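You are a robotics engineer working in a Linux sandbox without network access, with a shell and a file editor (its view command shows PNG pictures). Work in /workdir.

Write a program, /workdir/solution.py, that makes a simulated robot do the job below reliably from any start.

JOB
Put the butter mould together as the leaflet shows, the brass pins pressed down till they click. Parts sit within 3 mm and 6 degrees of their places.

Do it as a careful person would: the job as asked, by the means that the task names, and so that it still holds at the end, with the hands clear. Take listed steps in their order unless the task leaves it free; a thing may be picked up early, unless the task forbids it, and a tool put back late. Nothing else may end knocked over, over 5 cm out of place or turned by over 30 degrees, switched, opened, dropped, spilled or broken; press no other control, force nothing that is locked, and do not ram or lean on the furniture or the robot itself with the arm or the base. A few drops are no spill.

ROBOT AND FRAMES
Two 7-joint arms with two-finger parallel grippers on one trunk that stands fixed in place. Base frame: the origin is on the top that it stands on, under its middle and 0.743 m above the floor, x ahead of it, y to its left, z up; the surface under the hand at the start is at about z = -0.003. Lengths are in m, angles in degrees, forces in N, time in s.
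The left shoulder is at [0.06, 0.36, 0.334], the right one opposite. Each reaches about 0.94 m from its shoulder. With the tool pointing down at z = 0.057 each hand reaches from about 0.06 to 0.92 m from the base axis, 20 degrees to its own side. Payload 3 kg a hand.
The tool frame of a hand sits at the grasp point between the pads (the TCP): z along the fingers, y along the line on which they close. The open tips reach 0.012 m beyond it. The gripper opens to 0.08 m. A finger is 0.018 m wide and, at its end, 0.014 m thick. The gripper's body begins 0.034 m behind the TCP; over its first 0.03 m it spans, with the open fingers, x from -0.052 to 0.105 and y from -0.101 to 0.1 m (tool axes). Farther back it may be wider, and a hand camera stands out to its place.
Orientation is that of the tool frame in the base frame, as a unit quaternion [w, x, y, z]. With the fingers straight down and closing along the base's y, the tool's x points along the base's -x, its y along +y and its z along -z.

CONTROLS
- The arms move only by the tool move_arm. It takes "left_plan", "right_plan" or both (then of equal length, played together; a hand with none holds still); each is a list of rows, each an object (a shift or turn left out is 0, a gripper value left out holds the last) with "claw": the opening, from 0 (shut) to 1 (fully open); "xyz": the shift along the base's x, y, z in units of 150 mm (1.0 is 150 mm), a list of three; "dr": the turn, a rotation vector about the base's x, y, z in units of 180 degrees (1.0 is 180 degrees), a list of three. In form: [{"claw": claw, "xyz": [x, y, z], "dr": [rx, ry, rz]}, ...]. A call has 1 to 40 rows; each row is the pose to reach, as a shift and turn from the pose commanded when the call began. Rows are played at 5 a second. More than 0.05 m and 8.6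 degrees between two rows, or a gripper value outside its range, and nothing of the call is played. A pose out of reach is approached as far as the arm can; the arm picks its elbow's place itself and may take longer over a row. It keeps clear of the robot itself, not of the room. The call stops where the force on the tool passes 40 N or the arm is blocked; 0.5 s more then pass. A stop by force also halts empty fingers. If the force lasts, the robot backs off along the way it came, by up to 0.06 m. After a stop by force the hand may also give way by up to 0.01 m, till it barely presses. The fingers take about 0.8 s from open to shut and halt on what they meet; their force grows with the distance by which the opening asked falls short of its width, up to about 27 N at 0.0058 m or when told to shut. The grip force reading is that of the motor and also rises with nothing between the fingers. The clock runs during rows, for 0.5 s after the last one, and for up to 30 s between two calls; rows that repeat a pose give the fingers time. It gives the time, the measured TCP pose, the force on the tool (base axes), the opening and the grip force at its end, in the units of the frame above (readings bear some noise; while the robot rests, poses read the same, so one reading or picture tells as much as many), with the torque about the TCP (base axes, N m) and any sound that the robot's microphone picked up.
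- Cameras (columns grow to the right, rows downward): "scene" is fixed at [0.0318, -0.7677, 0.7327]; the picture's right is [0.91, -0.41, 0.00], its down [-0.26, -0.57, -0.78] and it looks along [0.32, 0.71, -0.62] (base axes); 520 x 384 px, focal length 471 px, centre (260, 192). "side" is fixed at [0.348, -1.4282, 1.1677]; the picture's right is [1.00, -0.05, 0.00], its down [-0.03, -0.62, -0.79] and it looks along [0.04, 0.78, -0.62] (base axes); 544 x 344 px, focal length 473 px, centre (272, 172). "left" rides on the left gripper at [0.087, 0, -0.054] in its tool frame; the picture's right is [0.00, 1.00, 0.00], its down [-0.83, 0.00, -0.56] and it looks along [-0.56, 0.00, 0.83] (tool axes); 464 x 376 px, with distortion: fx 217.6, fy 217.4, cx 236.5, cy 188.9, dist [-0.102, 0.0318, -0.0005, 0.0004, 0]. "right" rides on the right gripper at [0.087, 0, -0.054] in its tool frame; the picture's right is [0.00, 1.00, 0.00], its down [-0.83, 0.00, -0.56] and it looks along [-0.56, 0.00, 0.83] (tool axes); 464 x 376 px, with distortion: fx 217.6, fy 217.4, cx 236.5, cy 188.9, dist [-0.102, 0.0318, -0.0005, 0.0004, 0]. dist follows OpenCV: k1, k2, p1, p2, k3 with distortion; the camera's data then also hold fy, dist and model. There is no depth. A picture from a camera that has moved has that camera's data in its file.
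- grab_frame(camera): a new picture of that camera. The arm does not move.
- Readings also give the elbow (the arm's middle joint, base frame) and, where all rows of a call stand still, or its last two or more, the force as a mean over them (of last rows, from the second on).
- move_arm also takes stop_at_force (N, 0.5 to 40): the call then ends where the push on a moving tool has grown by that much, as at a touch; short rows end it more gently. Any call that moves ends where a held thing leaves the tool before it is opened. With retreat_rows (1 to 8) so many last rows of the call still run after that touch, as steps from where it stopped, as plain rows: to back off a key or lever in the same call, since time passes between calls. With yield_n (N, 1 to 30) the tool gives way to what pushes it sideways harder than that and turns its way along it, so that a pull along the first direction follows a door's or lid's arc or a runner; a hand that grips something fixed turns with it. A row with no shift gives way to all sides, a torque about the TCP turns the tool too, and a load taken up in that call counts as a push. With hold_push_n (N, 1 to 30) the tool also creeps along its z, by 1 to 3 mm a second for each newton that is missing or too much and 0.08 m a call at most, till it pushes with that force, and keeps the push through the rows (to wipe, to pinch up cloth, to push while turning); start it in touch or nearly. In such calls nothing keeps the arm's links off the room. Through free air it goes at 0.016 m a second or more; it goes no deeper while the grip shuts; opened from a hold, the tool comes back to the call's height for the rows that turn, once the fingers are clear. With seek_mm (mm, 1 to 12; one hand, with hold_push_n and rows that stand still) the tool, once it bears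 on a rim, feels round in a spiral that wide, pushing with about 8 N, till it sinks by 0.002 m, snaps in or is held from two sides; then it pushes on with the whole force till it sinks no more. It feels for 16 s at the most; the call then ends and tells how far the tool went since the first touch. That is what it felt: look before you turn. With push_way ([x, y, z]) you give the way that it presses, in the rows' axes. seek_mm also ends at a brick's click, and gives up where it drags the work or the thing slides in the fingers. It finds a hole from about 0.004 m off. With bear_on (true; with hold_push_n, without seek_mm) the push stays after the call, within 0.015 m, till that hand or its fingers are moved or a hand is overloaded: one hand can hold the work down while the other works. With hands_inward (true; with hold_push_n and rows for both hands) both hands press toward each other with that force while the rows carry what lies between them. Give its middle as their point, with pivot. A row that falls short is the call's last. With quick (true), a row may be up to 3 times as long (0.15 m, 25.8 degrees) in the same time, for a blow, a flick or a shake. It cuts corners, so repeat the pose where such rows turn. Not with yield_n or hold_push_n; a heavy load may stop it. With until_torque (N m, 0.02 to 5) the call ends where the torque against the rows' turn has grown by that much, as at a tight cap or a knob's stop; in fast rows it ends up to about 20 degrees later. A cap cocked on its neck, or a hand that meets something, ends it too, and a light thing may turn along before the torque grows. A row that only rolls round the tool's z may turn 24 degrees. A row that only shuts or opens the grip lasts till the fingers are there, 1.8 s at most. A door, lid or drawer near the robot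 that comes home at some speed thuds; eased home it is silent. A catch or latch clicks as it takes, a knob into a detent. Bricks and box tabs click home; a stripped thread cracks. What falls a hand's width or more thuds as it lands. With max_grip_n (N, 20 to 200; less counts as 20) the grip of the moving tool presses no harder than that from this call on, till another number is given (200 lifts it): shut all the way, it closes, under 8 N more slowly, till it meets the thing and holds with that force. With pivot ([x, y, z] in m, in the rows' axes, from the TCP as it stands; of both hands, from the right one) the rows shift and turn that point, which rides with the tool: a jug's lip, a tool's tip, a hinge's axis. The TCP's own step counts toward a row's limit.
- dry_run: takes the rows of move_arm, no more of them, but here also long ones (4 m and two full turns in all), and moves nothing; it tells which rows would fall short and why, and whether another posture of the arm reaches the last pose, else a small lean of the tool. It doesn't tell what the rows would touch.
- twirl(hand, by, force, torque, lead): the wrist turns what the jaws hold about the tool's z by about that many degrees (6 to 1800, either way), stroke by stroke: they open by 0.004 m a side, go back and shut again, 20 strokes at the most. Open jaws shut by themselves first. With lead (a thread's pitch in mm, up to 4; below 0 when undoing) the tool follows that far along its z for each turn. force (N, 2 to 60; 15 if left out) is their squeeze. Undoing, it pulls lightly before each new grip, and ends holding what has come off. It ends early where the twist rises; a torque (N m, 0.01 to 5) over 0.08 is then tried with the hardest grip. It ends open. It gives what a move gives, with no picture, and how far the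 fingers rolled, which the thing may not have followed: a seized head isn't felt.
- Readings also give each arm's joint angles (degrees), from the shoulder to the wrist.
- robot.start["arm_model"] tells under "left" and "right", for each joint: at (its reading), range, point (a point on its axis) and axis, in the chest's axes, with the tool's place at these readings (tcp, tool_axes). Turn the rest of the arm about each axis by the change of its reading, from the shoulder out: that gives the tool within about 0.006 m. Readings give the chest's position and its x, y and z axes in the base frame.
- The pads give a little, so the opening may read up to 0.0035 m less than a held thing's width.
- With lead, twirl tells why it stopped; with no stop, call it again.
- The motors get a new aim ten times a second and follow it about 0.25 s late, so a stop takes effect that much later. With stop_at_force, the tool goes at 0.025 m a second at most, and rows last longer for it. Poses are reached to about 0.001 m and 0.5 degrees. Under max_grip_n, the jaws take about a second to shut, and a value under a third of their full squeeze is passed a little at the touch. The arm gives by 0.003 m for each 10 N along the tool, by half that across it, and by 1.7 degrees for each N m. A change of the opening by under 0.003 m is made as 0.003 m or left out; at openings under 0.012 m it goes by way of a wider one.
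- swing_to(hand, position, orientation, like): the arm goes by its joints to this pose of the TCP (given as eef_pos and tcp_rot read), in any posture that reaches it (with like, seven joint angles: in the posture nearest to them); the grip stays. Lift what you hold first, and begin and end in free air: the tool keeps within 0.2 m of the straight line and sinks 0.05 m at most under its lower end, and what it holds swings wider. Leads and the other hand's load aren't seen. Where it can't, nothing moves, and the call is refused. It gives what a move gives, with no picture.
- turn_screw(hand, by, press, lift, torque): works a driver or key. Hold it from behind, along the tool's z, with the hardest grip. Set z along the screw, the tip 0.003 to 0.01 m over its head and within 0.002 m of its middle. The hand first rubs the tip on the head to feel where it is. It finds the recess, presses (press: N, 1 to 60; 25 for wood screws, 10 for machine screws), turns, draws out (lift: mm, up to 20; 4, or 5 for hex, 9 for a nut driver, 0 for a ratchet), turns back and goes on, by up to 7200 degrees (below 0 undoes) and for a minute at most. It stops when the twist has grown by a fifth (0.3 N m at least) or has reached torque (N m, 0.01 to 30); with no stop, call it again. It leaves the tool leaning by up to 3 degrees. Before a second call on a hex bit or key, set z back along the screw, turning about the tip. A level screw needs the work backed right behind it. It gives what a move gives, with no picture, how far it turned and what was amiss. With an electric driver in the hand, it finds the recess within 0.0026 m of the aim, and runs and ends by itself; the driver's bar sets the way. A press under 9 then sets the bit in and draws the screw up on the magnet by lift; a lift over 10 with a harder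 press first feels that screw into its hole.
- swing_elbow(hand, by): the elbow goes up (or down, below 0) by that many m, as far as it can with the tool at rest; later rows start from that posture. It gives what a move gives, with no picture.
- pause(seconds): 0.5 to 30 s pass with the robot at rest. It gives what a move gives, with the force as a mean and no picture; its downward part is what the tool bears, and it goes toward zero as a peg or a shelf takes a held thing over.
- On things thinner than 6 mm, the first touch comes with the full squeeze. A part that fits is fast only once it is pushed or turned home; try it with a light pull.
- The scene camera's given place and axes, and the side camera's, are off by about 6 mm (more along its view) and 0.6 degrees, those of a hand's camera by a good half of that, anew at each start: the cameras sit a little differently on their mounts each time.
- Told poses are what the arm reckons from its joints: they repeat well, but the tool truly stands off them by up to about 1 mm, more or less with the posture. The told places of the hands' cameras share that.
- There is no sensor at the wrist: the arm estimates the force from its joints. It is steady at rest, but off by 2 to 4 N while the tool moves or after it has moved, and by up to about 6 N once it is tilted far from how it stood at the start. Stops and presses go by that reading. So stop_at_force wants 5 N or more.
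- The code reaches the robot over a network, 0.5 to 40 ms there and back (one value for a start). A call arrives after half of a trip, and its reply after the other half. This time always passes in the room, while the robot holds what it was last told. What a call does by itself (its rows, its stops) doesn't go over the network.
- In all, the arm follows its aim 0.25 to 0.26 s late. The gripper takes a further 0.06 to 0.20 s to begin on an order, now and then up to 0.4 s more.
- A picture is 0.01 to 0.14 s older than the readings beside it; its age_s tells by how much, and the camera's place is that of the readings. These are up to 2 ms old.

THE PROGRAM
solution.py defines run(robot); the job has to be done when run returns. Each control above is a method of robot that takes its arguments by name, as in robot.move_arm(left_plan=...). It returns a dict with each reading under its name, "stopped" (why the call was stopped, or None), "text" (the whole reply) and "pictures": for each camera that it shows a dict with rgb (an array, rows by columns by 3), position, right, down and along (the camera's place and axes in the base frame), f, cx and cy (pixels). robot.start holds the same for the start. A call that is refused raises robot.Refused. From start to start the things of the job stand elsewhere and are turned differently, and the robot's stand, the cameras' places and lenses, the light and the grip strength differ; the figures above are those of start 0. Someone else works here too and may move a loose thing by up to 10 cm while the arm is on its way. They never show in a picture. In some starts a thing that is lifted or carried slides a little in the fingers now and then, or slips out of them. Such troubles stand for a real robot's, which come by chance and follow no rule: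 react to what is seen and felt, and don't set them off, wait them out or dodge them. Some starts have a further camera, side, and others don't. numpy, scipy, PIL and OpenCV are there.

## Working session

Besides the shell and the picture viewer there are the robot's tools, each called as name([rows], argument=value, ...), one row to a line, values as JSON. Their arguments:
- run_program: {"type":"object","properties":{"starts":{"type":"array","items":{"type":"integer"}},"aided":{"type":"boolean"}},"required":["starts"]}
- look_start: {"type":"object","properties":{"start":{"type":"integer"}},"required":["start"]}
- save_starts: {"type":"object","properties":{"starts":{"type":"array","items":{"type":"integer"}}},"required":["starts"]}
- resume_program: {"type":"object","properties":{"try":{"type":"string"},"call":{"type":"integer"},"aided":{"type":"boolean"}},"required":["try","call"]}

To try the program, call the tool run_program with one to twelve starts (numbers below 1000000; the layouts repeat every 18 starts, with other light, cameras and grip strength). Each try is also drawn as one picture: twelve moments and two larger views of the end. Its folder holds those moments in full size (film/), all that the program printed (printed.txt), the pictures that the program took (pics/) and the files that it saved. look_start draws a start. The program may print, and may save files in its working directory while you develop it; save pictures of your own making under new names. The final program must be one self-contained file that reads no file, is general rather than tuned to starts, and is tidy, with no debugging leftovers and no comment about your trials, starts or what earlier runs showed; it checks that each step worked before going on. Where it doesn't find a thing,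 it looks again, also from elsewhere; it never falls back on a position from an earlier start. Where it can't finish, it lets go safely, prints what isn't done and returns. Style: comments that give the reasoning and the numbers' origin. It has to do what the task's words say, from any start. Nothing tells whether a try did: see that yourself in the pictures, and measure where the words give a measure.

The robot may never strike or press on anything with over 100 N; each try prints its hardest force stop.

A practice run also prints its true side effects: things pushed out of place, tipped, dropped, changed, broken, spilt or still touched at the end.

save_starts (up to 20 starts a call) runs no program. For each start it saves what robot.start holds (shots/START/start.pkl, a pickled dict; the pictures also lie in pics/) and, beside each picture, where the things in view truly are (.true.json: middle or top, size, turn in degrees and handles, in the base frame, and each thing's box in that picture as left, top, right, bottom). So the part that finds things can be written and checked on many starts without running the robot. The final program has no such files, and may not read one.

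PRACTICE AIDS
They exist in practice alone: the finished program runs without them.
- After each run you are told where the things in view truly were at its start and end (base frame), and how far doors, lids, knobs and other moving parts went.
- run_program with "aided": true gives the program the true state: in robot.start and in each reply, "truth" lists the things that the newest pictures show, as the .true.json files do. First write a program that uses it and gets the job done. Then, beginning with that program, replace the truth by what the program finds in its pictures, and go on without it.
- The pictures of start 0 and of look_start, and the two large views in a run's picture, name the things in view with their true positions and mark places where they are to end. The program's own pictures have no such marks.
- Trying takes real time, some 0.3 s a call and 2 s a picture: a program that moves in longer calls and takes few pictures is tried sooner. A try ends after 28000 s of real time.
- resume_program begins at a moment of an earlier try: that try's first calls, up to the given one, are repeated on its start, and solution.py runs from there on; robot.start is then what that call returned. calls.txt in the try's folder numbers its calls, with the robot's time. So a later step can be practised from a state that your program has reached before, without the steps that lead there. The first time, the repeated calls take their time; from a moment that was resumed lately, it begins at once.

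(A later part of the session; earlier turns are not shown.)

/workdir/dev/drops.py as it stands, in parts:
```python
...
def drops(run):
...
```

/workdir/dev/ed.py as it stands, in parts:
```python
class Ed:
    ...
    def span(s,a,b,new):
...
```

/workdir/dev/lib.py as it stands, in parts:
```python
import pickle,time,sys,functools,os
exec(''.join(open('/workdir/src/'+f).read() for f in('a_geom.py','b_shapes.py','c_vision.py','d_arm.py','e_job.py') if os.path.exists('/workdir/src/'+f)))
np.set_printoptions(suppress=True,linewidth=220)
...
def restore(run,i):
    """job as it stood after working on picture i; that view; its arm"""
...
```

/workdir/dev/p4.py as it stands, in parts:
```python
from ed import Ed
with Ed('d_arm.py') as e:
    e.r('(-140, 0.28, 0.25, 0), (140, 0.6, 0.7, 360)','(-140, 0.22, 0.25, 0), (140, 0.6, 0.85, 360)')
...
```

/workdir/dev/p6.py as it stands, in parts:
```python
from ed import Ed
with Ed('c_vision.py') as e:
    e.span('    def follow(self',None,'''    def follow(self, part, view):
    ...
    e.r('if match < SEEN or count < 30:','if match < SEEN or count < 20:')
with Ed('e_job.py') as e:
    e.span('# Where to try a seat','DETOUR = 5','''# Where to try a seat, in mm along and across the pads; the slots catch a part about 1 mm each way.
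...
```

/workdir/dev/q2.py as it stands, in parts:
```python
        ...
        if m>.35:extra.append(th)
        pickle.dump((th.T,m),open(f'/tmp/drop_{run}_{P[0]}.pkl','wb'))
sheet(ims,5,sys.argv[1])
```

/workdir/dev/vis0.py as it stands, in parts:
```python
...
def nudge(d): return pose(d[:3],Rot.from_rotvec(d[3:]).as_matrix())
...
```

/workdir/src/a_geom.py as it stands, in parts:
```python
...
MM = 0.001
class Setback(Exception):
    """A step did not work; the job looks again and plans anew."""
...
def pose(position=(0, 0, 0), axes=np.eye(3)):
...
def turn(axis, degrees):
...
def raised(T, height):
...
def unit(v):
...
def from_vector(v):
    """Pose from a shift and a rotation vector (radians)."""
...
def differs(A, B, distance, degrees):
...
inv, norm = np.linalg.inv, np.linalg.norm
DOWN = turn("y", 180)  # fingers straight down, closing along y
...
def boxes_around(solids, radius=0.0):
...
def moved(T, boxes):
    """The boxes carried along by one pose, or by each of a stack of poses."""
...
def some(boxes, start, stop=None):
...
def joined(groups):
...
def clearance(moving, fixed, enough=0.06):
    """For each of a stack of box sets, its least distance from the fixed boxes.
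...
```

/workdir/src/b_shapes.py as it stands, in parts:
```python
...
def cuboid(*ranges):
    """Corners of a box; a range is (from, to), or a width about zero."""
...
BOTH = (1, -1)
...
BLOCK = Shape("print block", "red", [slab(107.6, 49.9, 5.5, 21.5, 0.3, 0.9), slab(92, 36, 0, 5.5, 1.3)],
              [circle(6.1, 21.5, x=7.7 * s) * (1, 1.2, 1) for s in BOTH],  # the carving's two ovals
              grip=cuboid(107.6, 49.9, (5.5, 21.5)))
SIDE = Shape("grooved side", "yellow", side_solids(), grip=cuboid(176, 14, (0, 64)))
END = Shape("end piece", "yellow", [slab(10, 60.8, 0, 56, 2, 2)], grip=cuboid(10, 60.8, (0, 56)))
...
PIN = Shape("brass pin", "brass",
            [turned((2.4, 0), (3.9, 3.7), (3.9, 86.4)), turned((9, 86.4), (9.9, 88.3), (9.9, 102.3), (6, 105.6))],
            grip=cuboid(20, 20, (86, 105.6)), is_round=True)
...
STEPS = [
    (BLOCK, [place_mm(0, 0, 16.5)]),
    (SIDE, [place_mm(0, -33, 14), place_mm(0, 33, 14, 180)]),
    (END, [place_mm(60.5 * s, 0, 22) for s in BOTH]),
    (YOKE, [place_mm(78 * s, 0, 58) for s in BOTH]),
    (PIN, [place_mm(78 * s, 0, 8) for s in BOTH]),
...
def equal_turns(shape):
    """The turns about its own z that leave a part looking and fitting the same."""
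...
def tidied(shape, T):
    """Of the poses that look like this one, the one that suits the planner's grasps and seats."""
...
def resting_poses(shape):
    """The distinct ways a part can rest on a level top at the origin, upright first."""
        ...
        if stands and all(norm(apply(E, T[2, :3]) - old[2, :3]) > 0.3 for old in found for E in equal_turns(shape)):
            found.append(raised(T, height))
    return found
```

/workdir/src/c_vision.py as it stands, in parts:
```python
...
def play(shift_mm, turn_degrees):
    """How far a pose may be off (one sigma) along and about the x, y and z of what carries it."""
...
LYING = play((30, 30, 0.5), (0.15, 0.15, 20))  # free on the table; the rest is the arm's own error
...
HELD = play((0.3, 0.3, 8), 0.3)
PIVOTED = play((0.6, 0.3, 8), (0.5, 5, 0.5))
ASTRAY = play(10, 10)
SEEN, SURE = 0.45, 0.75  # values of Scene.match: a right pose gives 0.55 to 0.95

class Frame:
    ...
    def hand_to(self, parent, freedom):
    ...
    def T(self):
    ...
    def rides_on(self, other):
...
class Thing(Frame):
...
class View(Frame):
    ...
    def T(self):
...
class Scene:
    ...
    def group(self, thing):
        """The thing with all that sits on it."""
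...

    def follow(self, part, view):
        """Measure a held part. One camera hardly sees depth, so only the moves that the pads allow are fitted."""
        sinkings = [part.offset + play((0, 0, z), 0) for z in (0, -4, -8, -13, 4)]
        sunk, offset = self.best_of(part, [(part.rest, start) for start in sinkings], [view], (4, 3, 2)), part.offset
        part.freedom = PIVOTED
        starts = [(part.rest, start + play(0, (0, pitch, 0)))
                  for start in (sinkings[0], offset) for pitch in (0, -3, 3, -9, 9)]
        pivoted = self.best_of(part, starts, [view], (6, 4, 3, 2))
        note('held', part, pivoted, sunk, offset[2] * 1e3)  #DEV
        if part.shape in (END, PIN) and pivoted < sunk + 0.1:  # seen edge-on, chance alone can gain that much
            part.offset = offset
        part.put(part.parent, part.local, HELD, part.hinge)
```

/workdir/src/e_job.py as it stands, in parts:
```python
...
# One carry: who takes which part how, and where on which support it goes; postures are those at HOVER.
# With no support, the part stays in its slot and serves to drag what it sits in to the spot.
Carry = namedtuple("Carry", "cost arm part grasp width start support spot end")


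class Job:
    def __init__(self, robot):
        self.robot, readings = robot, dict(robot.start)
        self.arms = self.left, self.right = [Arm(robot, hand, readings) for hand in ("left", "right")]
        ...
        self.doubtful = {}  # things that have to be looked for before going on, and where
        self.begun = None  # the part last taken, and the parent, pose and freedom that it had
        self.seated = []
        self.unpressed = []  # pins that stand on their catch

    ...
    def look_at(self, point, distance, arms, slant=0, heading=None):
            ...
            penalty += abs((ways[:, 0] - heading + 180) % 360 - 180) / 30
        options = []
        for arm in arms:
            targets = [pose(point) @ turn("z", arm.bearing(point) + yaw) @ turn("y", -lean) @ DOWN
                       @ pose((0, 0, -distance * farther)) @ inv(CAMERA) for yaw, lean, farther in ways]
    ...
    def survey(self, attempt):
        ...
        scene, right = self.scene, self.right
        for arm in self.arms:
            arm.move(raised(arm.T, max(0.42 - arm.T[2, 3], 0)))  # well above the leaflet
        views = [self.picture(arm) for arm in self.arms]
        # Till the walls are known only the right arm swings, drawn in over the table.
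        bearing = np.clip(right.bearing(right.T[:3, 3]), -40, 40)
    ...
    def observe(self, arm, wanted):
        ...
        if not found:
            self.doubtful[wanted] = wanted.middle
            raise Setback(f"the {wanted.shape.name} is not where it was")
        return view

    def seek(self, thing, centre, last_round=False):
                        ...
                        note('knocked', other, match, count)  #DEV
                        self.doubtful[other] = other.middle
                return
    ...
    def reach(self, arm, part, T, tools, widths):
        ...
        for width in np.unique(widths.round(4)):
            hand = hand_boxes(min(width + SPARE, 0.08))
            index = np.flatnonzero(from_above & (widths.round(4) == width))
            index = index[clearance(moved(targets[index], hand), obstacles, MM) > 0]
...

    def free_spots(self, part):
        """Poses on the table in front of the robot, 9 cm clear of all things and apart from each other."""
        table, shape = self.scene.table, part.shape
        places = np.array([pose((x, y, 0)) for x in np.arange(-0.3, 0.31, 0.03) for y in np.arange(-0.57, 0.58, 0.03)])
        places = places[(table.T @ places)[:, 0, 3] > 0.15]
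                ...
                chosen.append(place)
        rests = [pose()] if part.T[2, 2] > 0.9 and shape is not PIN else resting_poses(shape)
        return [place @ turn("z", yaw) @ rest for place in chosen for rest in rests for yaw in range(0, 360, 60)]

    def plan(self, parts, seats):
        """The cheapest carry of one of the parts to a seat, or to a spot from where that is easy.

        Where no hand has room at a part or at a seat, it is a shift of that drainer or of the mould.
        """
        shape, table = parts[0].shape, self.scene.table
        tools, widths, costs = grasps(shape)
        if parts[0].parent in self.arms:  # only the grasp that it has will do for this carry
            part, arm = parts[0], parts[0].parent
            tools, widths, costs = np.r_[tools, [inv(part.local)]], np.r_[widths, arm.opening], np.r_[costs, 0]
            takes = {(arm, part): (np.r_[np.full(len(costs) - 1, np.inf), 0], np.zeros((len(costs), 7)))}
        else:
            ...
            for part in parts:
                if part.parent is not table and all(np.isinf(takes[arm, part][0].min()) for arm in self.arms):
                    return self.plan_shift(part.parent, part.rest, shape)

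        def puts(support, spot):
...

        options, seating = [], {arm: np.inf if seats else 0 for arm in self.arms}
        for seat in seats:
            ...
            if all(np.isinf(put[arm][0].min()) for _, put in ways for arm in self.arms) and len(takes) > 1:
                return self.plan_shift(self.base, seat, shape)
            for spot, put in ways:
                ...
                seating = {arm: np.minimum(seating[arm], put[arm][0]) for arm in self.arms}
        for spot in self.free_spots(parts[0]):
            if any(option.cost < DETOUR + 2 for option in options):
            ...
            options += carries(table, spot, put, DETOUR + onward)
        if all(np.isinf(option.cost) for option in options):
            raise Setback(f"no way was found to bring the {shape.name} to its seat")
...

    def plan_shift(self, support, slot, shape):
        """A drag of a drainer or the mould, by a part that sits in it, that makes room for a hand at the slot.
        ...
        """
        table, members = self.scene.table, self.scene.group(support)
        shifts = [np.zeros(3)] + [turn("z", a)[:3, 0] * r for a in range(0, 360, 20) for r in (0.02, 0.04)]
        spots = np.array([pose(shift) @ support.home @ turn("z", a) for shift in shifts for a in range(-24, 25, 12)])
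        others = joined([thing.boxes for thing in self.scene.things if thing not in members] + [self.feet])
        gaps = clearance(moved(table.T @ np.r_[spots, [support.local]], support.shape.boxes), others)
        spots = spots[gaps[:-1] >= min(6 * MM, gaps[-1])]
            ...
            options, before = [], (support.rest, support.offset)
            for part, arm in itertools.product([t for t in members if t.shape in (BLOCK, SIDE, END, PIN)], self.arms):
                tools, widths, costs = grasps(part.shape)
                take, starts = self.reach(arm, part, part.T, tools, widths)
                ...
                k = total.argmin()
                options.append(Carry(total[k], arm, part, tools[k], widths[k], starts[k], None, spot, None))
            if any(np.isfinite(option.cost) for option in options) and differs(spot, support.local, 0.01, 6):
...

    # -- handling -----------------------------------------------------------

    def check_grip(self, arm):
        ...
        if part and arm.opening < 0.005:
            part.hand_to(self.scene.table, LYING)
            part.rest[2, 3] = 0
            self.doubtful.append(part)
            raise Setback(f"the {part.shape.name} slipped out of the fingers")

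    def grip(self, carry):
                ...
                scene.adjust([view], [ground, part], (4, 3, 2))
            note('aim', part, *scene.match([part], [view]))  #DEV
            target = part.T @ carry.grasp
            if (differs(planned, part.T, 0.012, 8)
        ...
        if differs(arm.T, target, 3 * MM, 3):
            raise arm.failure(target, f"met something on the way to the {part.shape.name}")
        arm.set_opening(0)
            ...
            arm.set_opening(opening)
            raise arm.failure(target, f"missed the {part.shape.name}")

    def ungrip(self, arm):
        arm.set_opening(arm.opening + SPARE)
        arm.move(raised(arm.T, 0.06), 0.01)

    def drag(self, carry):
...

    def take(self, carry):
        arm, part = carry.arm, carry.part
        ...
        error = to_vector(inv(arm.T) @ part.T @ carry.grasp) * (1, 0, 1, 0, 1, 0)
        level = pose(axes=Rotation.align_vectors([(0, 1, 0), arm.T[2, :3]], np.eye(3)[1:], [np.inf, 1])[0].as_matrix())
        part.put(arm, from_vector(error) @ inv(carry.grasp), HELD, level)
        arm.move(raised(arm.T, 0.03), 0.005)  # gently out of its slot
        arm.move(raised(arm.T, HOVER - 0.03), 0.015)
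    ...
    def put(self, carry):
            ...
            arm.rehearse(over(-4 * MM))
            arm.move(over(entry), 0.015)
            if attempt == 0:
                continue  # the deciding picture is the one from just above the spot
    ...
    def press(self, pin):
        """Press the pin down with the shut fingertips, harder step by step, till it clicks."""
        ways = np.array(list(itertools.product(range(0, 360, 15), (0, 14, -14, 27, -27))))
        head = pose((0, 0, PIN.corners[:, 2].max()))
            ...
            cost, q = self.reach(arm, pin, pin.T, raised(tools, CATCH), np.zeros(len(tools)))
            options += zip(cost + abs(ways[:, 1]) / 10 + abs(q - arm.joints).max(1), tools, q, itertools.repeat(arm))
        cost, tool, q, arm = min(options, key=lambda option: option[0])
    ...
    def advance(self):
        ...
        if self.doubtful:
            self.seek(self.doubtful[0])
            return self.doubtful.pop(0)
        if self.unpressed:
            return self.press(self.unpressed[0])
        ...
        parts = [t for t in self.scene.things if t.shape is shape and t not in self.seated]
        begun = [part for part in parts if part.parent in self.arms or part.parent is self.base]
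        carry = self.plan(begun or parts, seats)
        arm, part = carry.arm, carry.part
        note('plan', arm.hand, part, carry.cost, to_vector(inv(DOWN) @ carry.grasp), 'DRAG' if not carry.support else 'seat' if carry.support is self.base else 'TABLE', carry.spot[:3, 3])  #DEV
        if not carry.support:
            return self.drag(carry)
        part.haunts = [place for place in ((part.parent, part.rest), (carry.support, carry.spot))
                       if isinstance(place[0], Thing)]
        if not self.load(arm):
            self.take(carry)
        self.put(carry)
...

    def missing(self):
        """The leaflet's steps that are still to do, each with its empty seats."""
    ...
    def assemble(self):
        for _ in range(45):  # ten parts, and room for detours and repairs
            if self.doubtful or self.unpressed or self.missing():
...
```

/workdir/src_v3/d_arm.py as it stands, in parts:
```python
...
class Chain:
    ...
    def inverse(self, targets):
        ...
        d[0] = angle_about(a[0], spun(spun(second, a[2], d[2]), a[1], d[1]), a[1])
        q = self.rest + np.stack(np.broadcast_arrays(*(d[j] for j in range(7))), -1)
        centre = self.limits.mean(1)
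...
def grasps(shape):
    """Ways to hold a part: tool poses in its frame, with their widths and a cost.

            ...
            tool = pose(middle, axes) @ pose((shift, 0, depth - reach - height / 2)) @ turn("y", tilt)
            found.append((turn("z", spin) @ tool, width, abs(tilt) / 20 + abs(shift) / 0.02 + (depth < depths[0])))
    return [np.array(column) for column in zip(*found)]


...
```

View /workdir/dev/a.png

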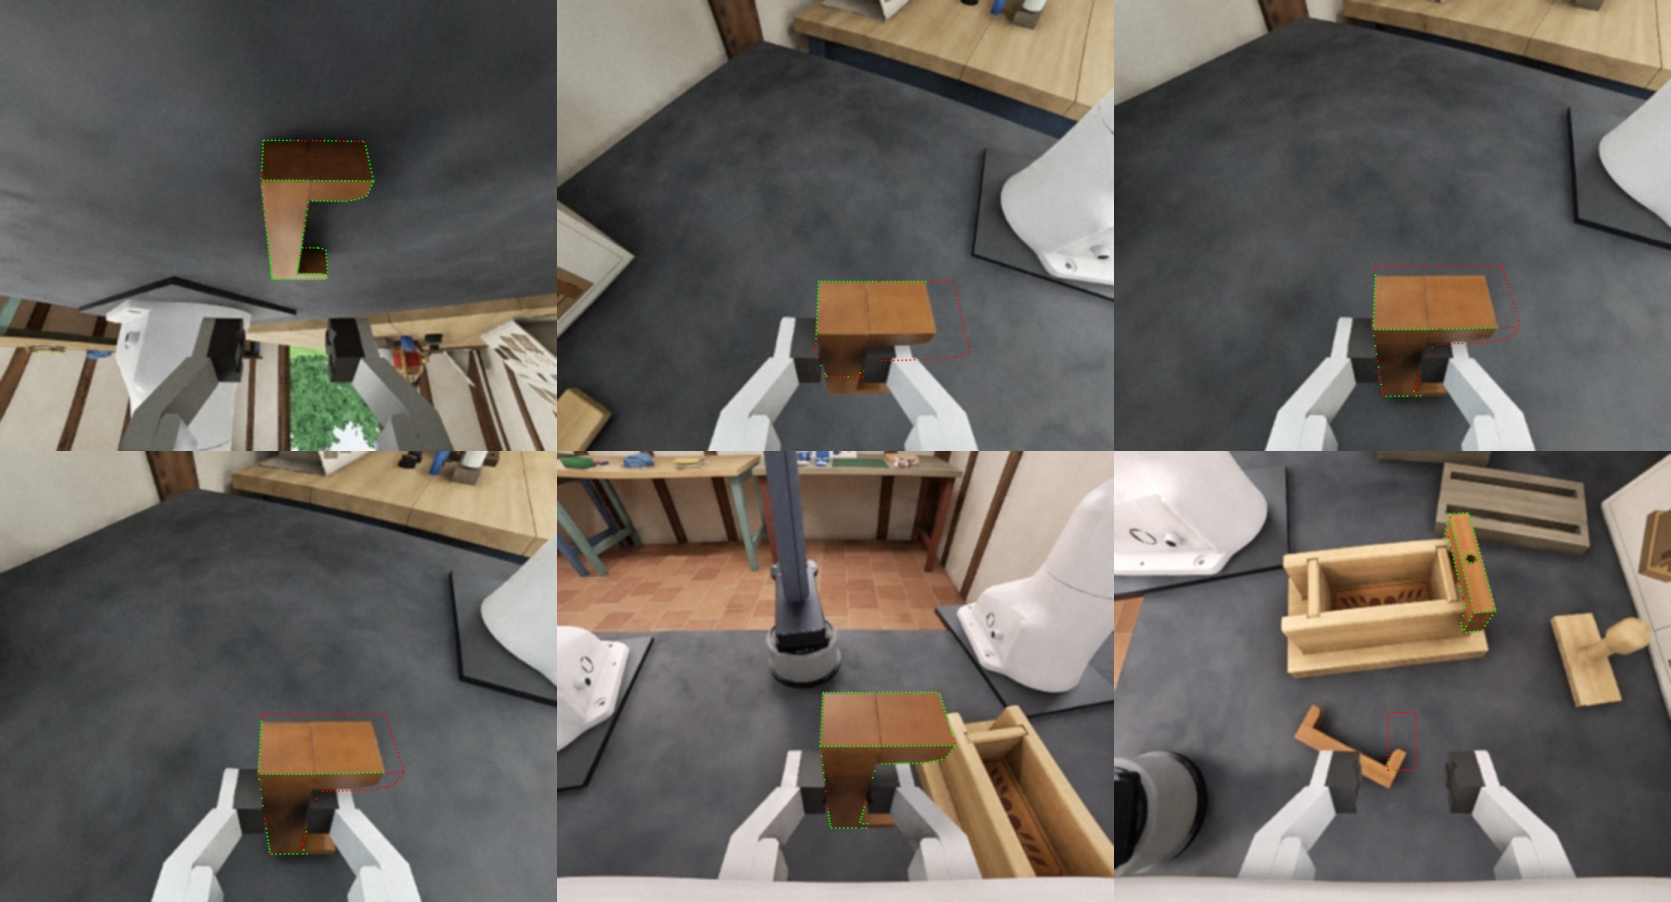

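```bash
cd /workdir/dev && python - <<'EOF'
from ed import Ed
with Ed('c_vision.py') as e:
    e.r('''ASTRAY = play(10, 10)
''','''SLID = play((8, 0.3, 8), (0.5, 10, 0.5))
ASTRAY = play(10, 10)
''')
    e.span('''    def follow(self''',None,'''    def follow(self, part, view):
        """Measure a held part. One camera hardly sees depth, so a freer fit counts only if it is clearly better."""
        level = Rotation.align_vectors([(0, 1, 0), part.parent.T[2, :3]], np.eye(3)[1:], [np.inf, 1])[0].as_matrix()
        part.put(part.parent, part.local, HELD, pose(axes=level))

        def fit(freedom, *starts):
            part.freedom = freedom
            starts = [(part.rest, play((x, 0, z), (0, pitch, 0))) for x, z, pitch in itertools.product(*starts)]
            return self.best_of(part, starts, [view], (4, 3, 2) if freedom is HELD else (6, 4, 3, 2)), part.offset

        match, offset = fit(HELD, [0], (0, -4, -8, -13, 4), [0])
        pivoted = fit(PIVOTED, [0], (0, offset[2] / MM), (0, -3, 3, -9, 9))
        note('held', part, pivoted[0], match, offset[2] * 1e3)  #DEV
        if pivoted[0] > match + 0.1 * (part.shape in (END, PIN)):  # seen edge-on, chance alone can gain that much
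            match, offset = pivoted
        if match < 0.55:
            slid = fit(SLID, (0, -8, 8), (0, -10, -20), (0, -15, 15, -30, 30))
            note('slid', part, slid[0])  #DEV
            if slid[0] > match + 0.2:
                offset = slid[1]
        part.offset = offset

''')
with Ed('e_job.py') as e:
    e.r('''

class Job:''','''

def is_at(part, seat):
    """The job allows 3 mm and 6 degrees; a little of that is left for the error of measuring."""
    return any(not differs(seat @ E, part.local, 2.5 * MM, 5) for E in equal_turns(part.shape))


class Job:''')
    e.r('''        self.begun = None  # the part last taken, and the parent, pose and freedom that it had
''','''        self.origins = {}  # for each part that was taken: the parent, pose and freedom that it had
''')
    e.span('''        rests = [pose()] if part.T[2, 2]''','''    def plan(self''','''        return chosen

''')
    e.r('''"""Poses on the table in front''','''"""Places on the table in front''')
    e.r("table, shape = self.scene.table, part.shape\n","table = self.scene.table\n")
    e.r("def free_spots(","def free_places(")
    e.span('''        for spot in self.free_spots(parts[0]):''','''        if all(np.isinf(option.cost)''','''        upright = all(part.T[2, 2] > 0.9 for part in parts) and shape is not PIN
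        rests = [turn("z", yaw) @ rest for rest in resting_poses(shape)[:1 if upright else None] for yaw in range(0, 360, 60)]
        stops = []
        for count, place in enumerate(self.free_places(parts[0])):
            if any(option.cost < DETOUR + 2 + count * (1 if upright else DETOUR) for option in options):
                break
            stops += [(place @ rest, puts(table, place @ rest)) for rest in rests]
            onward = seating  # for each arm and grasp, the least cost from there to a seat
            for _ in range(3):  # turning a part over can take that many stops
                extras = [DETOUR + min((costs + put[arm][0] + onward[arm]).min() for arm in self.arms) for _, put in stops]
                for (_, put), extra in zip(stops, extras):
                    onward = {arm: np.minimum(onward[arm], put[arm][0] + extra) for arm in self.arms}
            for (spot, put), extra in zip(stops, extras):
                options += carries(table, spot, put, extra)
''')
    e.span('''            part.hand_to(self.scene.table, LYING)
            part.rest[2, 3] = 0''','''            raise Setback(f"the {part.shape.name} slipped''','''            self.doubtful[part] = part.middle * (1, 1, 0)
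            part.put(*self.origins[part])  # it may well have fallen back there
''')
    e.r('''            note('aim', part, *scene.match([part], [view]))  #DEV
''','''            match, count = scene.match([part], [view])
            note('aim', part, match, count)  #DEV
            if match < 0.25 and count > 30:
                raise self.doubt(part, arm.failure(part.T @ carry.grasp, f"does not see the {part.shape.name}"))
''')
    e.r('''raise arm.failure(target, f"met something on the way to the {part.shape.name}")''','''raise self.doubt(part, arm.failure(target, f"met something on the way to the {part.shape.name}"))''')
    e.r('''raise arm.failure(target, f"missed the {part.shape.name}")''','''raise self.doubt(part, arm.failure(target, f"missed the {part.shape.name}"))''')
    e.r('''            self.doubtful[wanted] = wanted.middle
            raise Setback(f"the {wanted.shape.name} is not where it was")
        return view
''','''            raise self.doubt(wanted, Setback(f"the {wanted.shape.name} is not where it was"))
        return view

    def doubt(self, thing, setback=None):
        self.doubtful[thing] = thing.middle
        return setback
''')
    e.r("self.doubtful[other] = other.middle","self.doubt(other)")
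    e.r("                    self.doubtful.append(part)","                    self.doubt(part)")
    e.r('''        arm.set_opening(arm.opening + SPARE)
        arm.move(raised(arm.T, 0.06), 0.01)
''','''        """Open and rise; where a yoke's leg is over a finger, draw the fingers out first."""
        arm.set_opening(arm.opening + SPARE)
        rising = moved(np.array([raised(arm.T, height) for height in (0.015, 0.03, 0.05)]), hand_boxes(arm.opening))
        if clearance(rising, self.obstacles(arm, 0)).min() < -3 * MM:
            arm.move(arm.T @ pose((0, 0, -0.045)), 0.005, stop_at_force=2 * TOUCH)
        arm.move(raised(arm.T, 0.06), 0.01)
''')
    e.span('''        level = pose(axes=Rotation.align''','''        arm.move(raised(arm.T, 0.03), 0.005)''','''        self.origins[part] = (part.parent, part.local, part.freedom)
        part.put(arm, from_vector(error) @ inv(carry.grasp), HELD)
''')
    e.r("            arm.move(over(entry), 0.015)\n","            arm.move(over(entry), 0.005, stop_at_force=2 * TOUCH)\n")
    e.r('''            self.seek(self.doubtful[0])
            return self.doubtful.pop(0)
''','''            thing, centre = next(iter(self.doubtful.items()))
            self.seek(thing, centre)
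            return self.doubtful.pop(thing)
''')
    e.r("if part.parent in self.arms or part.parent is self.base]","if part in self.origins]")
    e.r('''        carry = self.plan(begun or parts, seats)''','''        carry = self.plan([part for part in begun if part.parent in self.arms] or begun or parts, seats)''')
    e.span("        part.haunts = [place","        if not self.load(arm):\n            self.take","")
    e.r("range(45)","range(70)")
    e.span('''                for arm in self.arms:
                    with suppress(Setback):
                        self.check_grip(arm)
''','''    def missing''','''                reason = setback
            try:
                for arm in self.arms:
                    self.check_grip(arm)
            except Setback as slip:
                reason = slip
            if not left:
                raise reason
            print(f"Setback: {reason}.")
            self.rise()

''')
EOF
cat > q6.py <<'EOF'
from drops import *
for r in sys.argv[1:]:
    for run,sh,c,P in drops(r):
        j,_,_=restore(run,P[-1]);sc=j.scene;T,m=pickle.load(open(f'/tmp/drop_{run}_{P[0]}.pkl','rb'))
        if m<.5 and sh is not END:continue
        for t in sc.things:t.home=t.local
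        th=Thing(sh,sc.table,inv(sc.table.T)@T,LYING);sc.things.append(th);t0=time.time();line='tilt%3.0f '%np.degrees(np.arccos(T[2,2]))
        for _ in range(5):
            try:c=j.plan([th],dict(STEPS)[sh])
            except Setback as e:
                tools,w,_=grasps(sh);line+='XXX take:%s'%[int(np.isfinite(j.reach(a,th,th.T,tools,w)[0]).sum()) for a in j.arms];break
            if not c.support:line+='DRAG';break
            a=np.degrees(np.arccos(-(th.T@c.grasp)[2,2]));th.put(c.support,c.spot,LYING);b=np.degrees(np.arccos(-(th.T@c.grasp)[2,2].clip(-1,1)))
            line+='%s%.0f w%.0f %.0f/%.0f up%s> '%(c.arm.hand[0],c.cost,c.width*1e3,a,b,th.T[2,:3].round().astype(int))
            if c.support is j.base:break
        print(run[4:],P[0],sh.name[-6:],line,'%.0fs'%(time.time()-t0),flush=True)
EOF
export OMP_NUM_THREADS=1 OPENBLAS_NUM_THREADS=1; (python q6.py 018_start{2,4,11} > s0.txt 2>&1 &  python q6.py 018_start{10,16} > s1.txt 2>&1; wait); cat s0.txt s1.txt
```

```text
start2 163  piece tilt 89 XXX take:[0, 0] 50s
start2 205  piece tilt 56 r7 w61 7/63 up[0 0 1]> l0 w10 0/0 up[0 0 1]>  10s
start2 247 yoke tilt 90 XXX take:[0, 0] 37s
start2 287 yoke tilt 90 XXX take:[0, 0] 36s
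start2 326 ss pin tilt 88 XXX take:[0, 0] 15s
start2 367 ss pin tilt 90 r1 w20 14/76 up[0 0 1]>  10s
start4 156  piece tilt 90 XXX take:[5, 5] 57s
start4 196  piece tilt 88 XXX take:[51, 0] 57s
start4 239 yoke tilt 90 XXX take:[0, 0] 39s
start4 277 ss pin tilt 86 XXX take:[0, 0] 13s
start4 317 ss pin tilt 94 XXX take:[0, 0] 13s
start11 199  piece tilt 90 r13 w10 35/35 up[0 1 0]> l3 w10 63/27 up[0 0 1]>  28s
start11 236  piece tilt 90 XXX take:[24, 66] 59s
start11 276 yoke tilt 90 XXX take:[0, 0] 41s
start11 315 yoke tilt  0 l0 w18 0/0 up[0 0 1]>  2s
start11 354 ss pin tilt 21 r1 w20 7/14 up[0 0 1]>  7s
start11 410 resser tilt  0 l0 w30 0/0 up[0 0 1]>  1s
start10 97 d side tilt 85 XXX take:[0, 0] 89s
start10 141 d side tilt 89 l12 w64 14/76 up[1 0 0]> r3 w14 76/14 up[0 0 1]>  18s
start10 182  piece tilt 90 l15 w56 29/63 up[0 1 0]> l3 w10 14/76 up[0 0 1]>  23s
start10 220  piece tilt 64 r3 w61 14/50 up[0 0 1]>  2s
start10 258 yoke tilt 90 l9 w16 14/76 up[0 1 0]> l1 w18 0/90 up[0 0 1]>  11s
start10 295 yoke tilt 82 r13 w16 8/14 up[1 0 0]> l8 w16 14/76 up[0 1 0]> l1 w18 0/90 up[0 0 1]>  25s
start10 334 ss pin tilt 93 l5 w20 17/76 up[0 0 1]>  6s
start10 372 ss pin tilt 86 XXX take:[0, 0] 8s
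start10 413 resser tilt 73 l10 w30 59/14 up[0 0 1]> r0 w30 0/0 up[0 0 1]>  3s
start16 164  piece tilt 86 l20 w61 31/63 up[ 0  0 -1]> r11 w10 63/27 up[0 1 0]> l3 w10 63/27 up[0 0 1]>  49s
start16 203  piece tilt 90 l10 w61 27/63 up[0 0 1]> r0 w10 0/0 up[0 0 1]>  15s
start16 283 yoke tilt 21 r2 w18 21/0 up[0 0 1]>  1s
start16 328 ss pin tilt 90 XXX take:[0, 0] 11s
start16 366 ss pin tilt 86 l1 w20 4/90 up[0 0 1]>  7s
start16 406 resser tilt 99 l4 w30 23/76 up[0 0 1]>  1s
```

```bash
cd /workdir/dev && python - <<'EOF'
from ed import Ed
with Ed('b_shapes.py') as e:
    e.r("found.append(raised(T, height))","found.append(raised(tidied(shape, T) if shape is PIN else T, height))")
with Ed('d_arm.py') as e:
    e.r("with their widths and a cost.","their widths and costs, and which are deep and central.")
    e.r('''            found.append((turn("z", spin) @ tool, width, abs(tilt) / 20 + abs(shift) / 0.02 + (depth < depths[0])))
    return [np.array(column) for column in zip(*found)]
''','''            aside = abs(shift) / 0.02 + (depth < depths[0])
            found.append((turn("z", spin) @ tool, width, abs(tilt) / 20 + aside, aside == 0))
    return [np.array(column) for column in zip(*found)]


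def touches(*tilts):
    """Tool poses that set the shut fingertips on the origin (tilted, their lower edge), and their costs."""
    ways = list(itertools.product(range(0, 360, 15), sorted({s * tilt for tilt in tilts for s in BOTH})))
    tools = [turn("z", yaw) @ DOWN @ turn("y", tilt) @ pose((0.007 * np.sign(tilt), 0, -0.012)) for yaw, tilt in ways]
    return np.array(tools), abs(np.array(ways)[:, 1]) / 10
''')
with Ed('e_job.py') as e:
    e.r('''# With no support, the part stays in its slot and serves to drag what it sits in to the spot.
Carry = namedtuple("Carry", "cost arm part grasp width start support spot end")
''','''Carry = namedtuple("Carry", "cost arm part grasp width start support spot end")
# The part stays in its slot and serves to drag what it sits in to the spot.
Drag = namedtuple("Drag", "cost arm part grasp width start spot")
# The shut fingertips, set on the part or behind it, slide it by the shift.
Nudge = namedtuple("Nudge", "cost arm part tool start shift on_top")
''')
    e.r("hand = hand_boxes(min(width + SPARE, 0.08))\n","hand = hand_boxes(min(width + SPARE, 0.08) if width else 0)\n")
    e.span('''    def free_places(''','''    def plan(self''','''    def surroundings(self, thing):
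        return joined([other.boxes for other in self.scene.things if not other.rides_on(thing)] + [self.feet])

    def free_places(self, part):
        """Places on the table in front of the robot and 9 cm clear of all things, the handiest first."""
        places = np.array([pose((x, y, 0)) for x in np.arange(-0.3, 0.31, 0.03) for y in np.arange(-0.57, 0.58, 0.03)])
        T = self.scene.table.T @ places
        clear = clearance(moved(T, boxes_around([cuboid(0, 0, (0, 10))], 0.09)), self.surroundings(part)) > 0
        # An arm is at its best about 0.5 m from its shoulder, and of little use 0.22 m nearer or farther.
        off = np.array([norm(T[:, :2, 3] - arm.chain.shoulder[:2], axis=1) - 0.5 for arm in self.arms])
        good = clear & (T[:, 0, 3] > 0.15) & (abs(off).min(0) < 0.22)
        return places[good][norm(off, axis=0)[good].argsort()]

''')
    e.r('''        Where no hand has room at a part or at a seat, it is a shift of that drainer or of the mould.
''','''        Where no hand has room at a part or at a seat, it is a shift of the part, its drainer or the mould.
''')
    e.r('''        tools, widths, costs = grasps(shape)
        if parts[0].parent in''','''        tools, widths, costs, plain = grasps(shape)
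        if parts[0].parent in''')
    e.r('''            takes = {(arm, part): (np.r_[np.full''','''            plain = np.r_[plain, False]
            takes = {(arm, part): (np.r_[np.full''')
    e.r('''                if part.parent is not table and all(np.isinf(takes[arm, part][0].min()) for arm in self.arms):
                    return self.plan_shift(part.parent, part.rest, shape)
''','''                if all(np.isinf(takes[arm, part][0].min()) for arm in self.arms):
                    if part.parent is not table and part.T[2, 2] > 0.9:
                        return self.plan_drag(part.parent, part.rest, shape)
                    if all(np.isinf(take.min()) for take, _ in takes.values()):
                        return self.plan_nudge(part)
''')
    e.r("return self.plan_shift(self.base, seat, shape)","return self.plan_drag(self.base, seat, shape)")
    e.span('''        rests = [turn("z", yaw) @ rest for rest in resting''','''            onward = seating''','''        rests = [rest @ E for rest in resting_poses(shape)[:1 if upright else None]
                 for E in equal_turns(shape)[:1 if shape is PIN or abs(rest[2, 2]) > 0.9 else None]]
        useful = plain | np.isfinite([take for take, _ in takes.values()] + list(seating.values())).any(0)
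        widths, places, stops = np.where(useful, widths, np.nan), self.free_places(parts[0]), []
        for count in range(5):
            if not len(places) or any(option.cost < DETOUR + 2 + count * (0 if upright else DETOUR) for option in options):
                break
            spots = [places[0] @ turn("z", yaw) @ rest for rest in rests for yaw in range(0, 360, 60)]
            stops += [(spot, puts(table, spot)) for spot in spots]
            places = places[norm(places - places[0], axis=(1, 2)) > 0.12]
''')
    e.r("{arm: np.inf if seats else 0 for arm in self.arms}","{arm: np.full(len(costs), np.inf if seats else 0) for arm in self.arms}")
    e.r("def plan_shift(","def plan_drag(")
    e.r('''        others = joined([thing.boxes for thing in self.scene.things if thing not in members] + [self.feet])
''','''        others = self.surroundings(support)
''')
    e.r('''        tools, widths, costs = grasps(shape)
        upright = (costs''','''        tools, widths, costs, _ = grasps(shape)
        upright = (costs''')
    e.r("tools, widths, costs = grasps(part.shape)","tools, widths, costs, _ = grasps(part.shape)")
    e.r("[t for t in members if t.shape in (BLOCK, SIDE, END, PIN)]","handles")
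    e.r("        table, members = self.scene.table, self.scene.group(support)\n","        table = self.scene.table\n        handles = [t for t in self.scene.group(support) if t.shape in (BLOCK, SIDE, END, PIN) and t.T[2, 2] > 0.995]\n")
    e.r("Carry(total[k], arm, part, tools[k], widths[k], starts[k], None, spot, None)","Drag(total[k], arm, part, tools[k], widths[k], starts[k], spot)")
    e.r('''    # -- handling ---''','''    def plan_nudge(self, part):
        """A slide of a loose part towards one of the nearest free places that it has an open way to."""
        shifts = ((self.scene.table.T @ self.free_places(part))[:, :3, 3] - part.middle) * (1, 1, 0)
        shifts = sorted((shift for shift in shifts if norm(shift) > 0.04), key=norm)
        others, (tips, costs) = self.surroundings(part), touches(0, 14, 27, 40, 55)
        fingers, steps, options, tried = some(hand_boxes(0), 0, 6), np.arange(0, 0.12, 0.002), [], []
        for shift in shifts:
            shift = shift * min(1, 0.08 / norm(shift))  # farther than that, it may stray
            gaps = clearance(moved(np.array([pose(shift * t) for t in np.linspace(0, 1, 9)]), part.boxes), others)
            if gaps.min() < min(gaps[0], 0) - 2 * MM or any(unit(shift) @ old > 0.95 for old in tried):
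                continue
            tried.append(unit(shift))
            for on_top, back in ((True, np.array([0, 0, 1])), (False, -unit(shift))):
                # Each way of holding the hand, backed off from the part's middle till it is just clear of it.
                tools = np.array([pose(part.middle + back * step) for step in steps]) @ tips[:, None]
                clear = clearance(moved(tools.reshape(-1, 4, 4), fingers), part.boxes, 0.01).reshape(len(tips), -1) > MM
                tools = inv(part.T) @ tools[np.arange(len(tips)), clear.argmax(1)]
                # Under the tips, a round part would roll, and one that lies on something would drag that along.
                extra = len(tried) + (8 * (part.shape.is_round or part.parent is not self.scene.table) if on_top else 2)
                for arm in self.arms:
                    (first, starts), (last, ends) = (self.reach(arm, part, T, tools, 0 * costs)
                                                     for T in (part.T, pose(shift) @ part.T))
                    total = np.where(abs(starts - ends).max(1) < 1, costs + first + last + extra, np.inf)
                    k = total.argmin()
                    options.append(Nudge(total[k], arm, part, part.T @ tools[k], starts[k], shift, on_top))
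        if all(np.isinf(option.cost) for option in options):
            raise Setback(f"no hand can get at the {part.shape.name}")
        return min(options, key=lambda option: option.cost)

    # -- handling ---''')
    e.r('''    def take(self, carry):''','''    def nudge(self, nudge):
        arm = nudge.arm
        self.travel(arm, nudge.start)
        arm.rehearse(nudge.tool)
        arm.set_opening(0)
        arm.move(raised(nudge.tool, -0.01 * nudge.on_top), 0.004, stop_at_force=TOUCH)
        how = {"hold_push_n": TOUCH, "push_way": [0, 0, -1]} if nudge.on_top else {"stop_at_force": TOUCH}
        arm.move(pose(nudge.shift) @ arm.T, 0.004, **how)
        arm.failures.append(nudge.tool)  # should the part have stayed, another way is tried
        self.doubtful[nudge.part] = nudge.part.middle + nudge.shift

    def take(self, carry):''')
    e.span('''        ways = np.array(list(itertools.product(range(0, 360, 15), (0, 14''','''        options = []
        for arm in self.arms:
            cost, q = self.reach(arm, pin''','''        tips, costs = touches(0, 14, 27)
        tools = raised(tips, PIN.corners[:, 2].max())
''')
    e.r("cost + abs(ways[:, 1]) / 10 + abs(q","cost + costs + abs(q")
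    e.span('''        note('plan', arm.hand''','''        if not self.load(arm):
            self.take''','''        note('plan', arm.hand, part, carry.cost, type(carry).__name__, *((carry.shift, carry.on_top, carry.tool[2, 2]) if isinstance(carry, Nudge) else (carry.width, (part.T @ carry.grasp)[2, 2], (carry.spot @ carry.grasp)[2, 2], 'seat' if getattr(carry, 'support', 0) is self.base else 'TABLE', carry.spot[:3, 3], carry.spot[2, :3])))  #DEV
        if isinstance(carry, Drag):
            return self.drag(carry)
        if isinstance(carry, Nudge):
            return self.nudge(carry)
''')
s=open('q6.py').read()
s=s.replace("tools,w,_=","tools,w,_,_=").replace("            if not c.support:line+='DRAG';break\n","            if isinstance(c,Drag):line+='DRAG';break\n            if isinstance(c,Nudge):\n                line+='N%s%.0f%s t%.0f> '%(c.arm.hand[0],c.cost,'top' if c.on_top else 'beh',np.degrees(np.arccos(-c.tool[2,2].clip(-1,1))));th.put(sc.table,inv(sc.table.T)@pose(c.shift)@th.T,LYING);continue\n").replace("range(5)","range(7)")
open('q6.py','w').write(s)
s=open('sim.py').read().replace("tools,w,_=","tools,w,_,_=").replace("if not c.support:","if isinstance(c,Nudge):\n                line+='N';c.part.put(j.scene.table,inv(j.scene.table.T)@pose(c.shift)@c.part.T,LYING);continue\n            if isinstance(c,Drag):");open('sim.py','w').write(s)
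EOF
export OMP_NUM_THREADS=1 OPENBLAS_NUM_THREADS=1; (python q6.py 018_start{2,4,11} > s0.txt 2>&1 &  python q6.py 018_start{10,16} > s1.txt 2>&1; wait); cat s0.txt s1.txt
```

```text
start2 163  piece tilt 89 XXX take:[0, 0] 2s
start2 205  piece tilt 56 r7 w61 7/63 up[0 0 1]> l0 w10 0/0 up[0 0 1]>  7s
start2 247 yoke tilt 90 XXX take:[0, 0] 0s
start2 287 yoke tilt 90 Nr1top t0> r10 w16 14/76 up[0 1 0]> l3 w18 50/40 up[0 0 1]>  13s
start2 326 ss pin tilt 88 Nr9top t0> l12 w20 16/18 up[1 0 0]> l5 w20 23/63 up[0 0 1]>  22s
start2 367 ss pin tilt 90 r1 w20 14/76 up[0 0 1]>  10s
start4 156  piece tilt 90 l16 w56 14/14 up[-1  0  0]> l10 w61 27/63 up[0 0 1]> r0 w10 0/0 up[0 0 1]>  20s
start4 196  piece tilt 88 l12 w56 27/63 up[ 0 -1  0]> l2 w10 63/27 up[0 0 1]>  9s
start4 239 yoke tilt 90 Nr6top t27> Nr1top t0> r10 w16 14/76 up[0 1 0]> l2 w18 50/40 up[0 0 1]>  33s
start4 277 ss pin tilt 86 Nr4beh t14> l1 w20 10/76 up[0 0 1]>  20s
start4 317 ss pin tilt 94 Nl7beh t27> Nr3beh t0> Nr3beh t0> Nr3beh t0> l7 w20 10/18 up[1 0 0]> l1 w20 10/76 up[0 0 1]>  52s
start11 199  piece tilt 90 r13 w10 35/35 up[0 1 0]> l3 w10 63/27 up[0 0 1]>  15s
start11 236  piece tilt 90 r16 w56 27/63 up[ 0 -1  0]> l7 w10 50/40 up[0 0 1]>  15s
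start11 276 yoke tilt 90 XXX take:[0, 0] 0s
start11 315 yoke tilt  0 l0 w18 0/0 up[0 0 1]>  2s
start11 354 ss pin tilt 21 r1 w20 7/14 up[0 0 1]>  8s
start11 410 resser tilt  0 l0 w30 0/0 up[0 0 1]>  1s
start10 97 d side tilt 85 XXX take:[0, 0] 0s
start10 141 d side tilt 89 l12 w64 14/76 up[1 0 0]> r3 w14 76/14 up[0 0 1]>  9s
start10 182  piece tilt 90 l15 w56 29/63 up[0 1 0]> l3 w10 14/76 up[0 0 1]>  16s
start10 220  piece tilt 64 r3 w61 14/50 up[0 0 1]>  2s
start10 258 yoke tilt 90 l9 w16 14/76 up[ 0 -1  0]> l1 w18 0/90 up[0 0 1]>  9s
start10 295 yoke tilt 82 r9 w16 14/63 up[ 0 -1  0]> l1 w18 0/90 up[0 0 1]>  9s
start10 334 ss pin tilt 93 l5 w20 17/76 up[0 0 1]>  6s
start10 372 ss pin tilt 86 Nl3beh t0> l1 w20 10/76 up[0 0 1]>  12s
start10 413 resser tilt 73 l10 w30 59/14 up[0 0 1]> r0 w30 0/0 up[0 0 1]>  4s
start16 164  piece tilt 86 r14 w61 4/0 up[-1  0  0]> l12 w56 27/63 up[0 1 0]> r4 w10 50/40 up[0 0 1]>  27s
start16 203  piece tilt 90 l10 w61 27/63 up[0 0 1]> r0 w10 0/0 up[0 0 1]>  10s
start16 283 yoke tilt 21 r2 w18 21/0 up[0 0 1]>  1s
start16 328 ss pin tilt 90 Nr5beh t0> l4 w20 14/76 up[0 0 1]>  13s
start16 366 ss pin tilt 86 l1 w20 4/90 up[0 0 1]>  7s
start16 406 resser tilt 99 l4 w30 23/76 up[0 0 1]>  1s
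```

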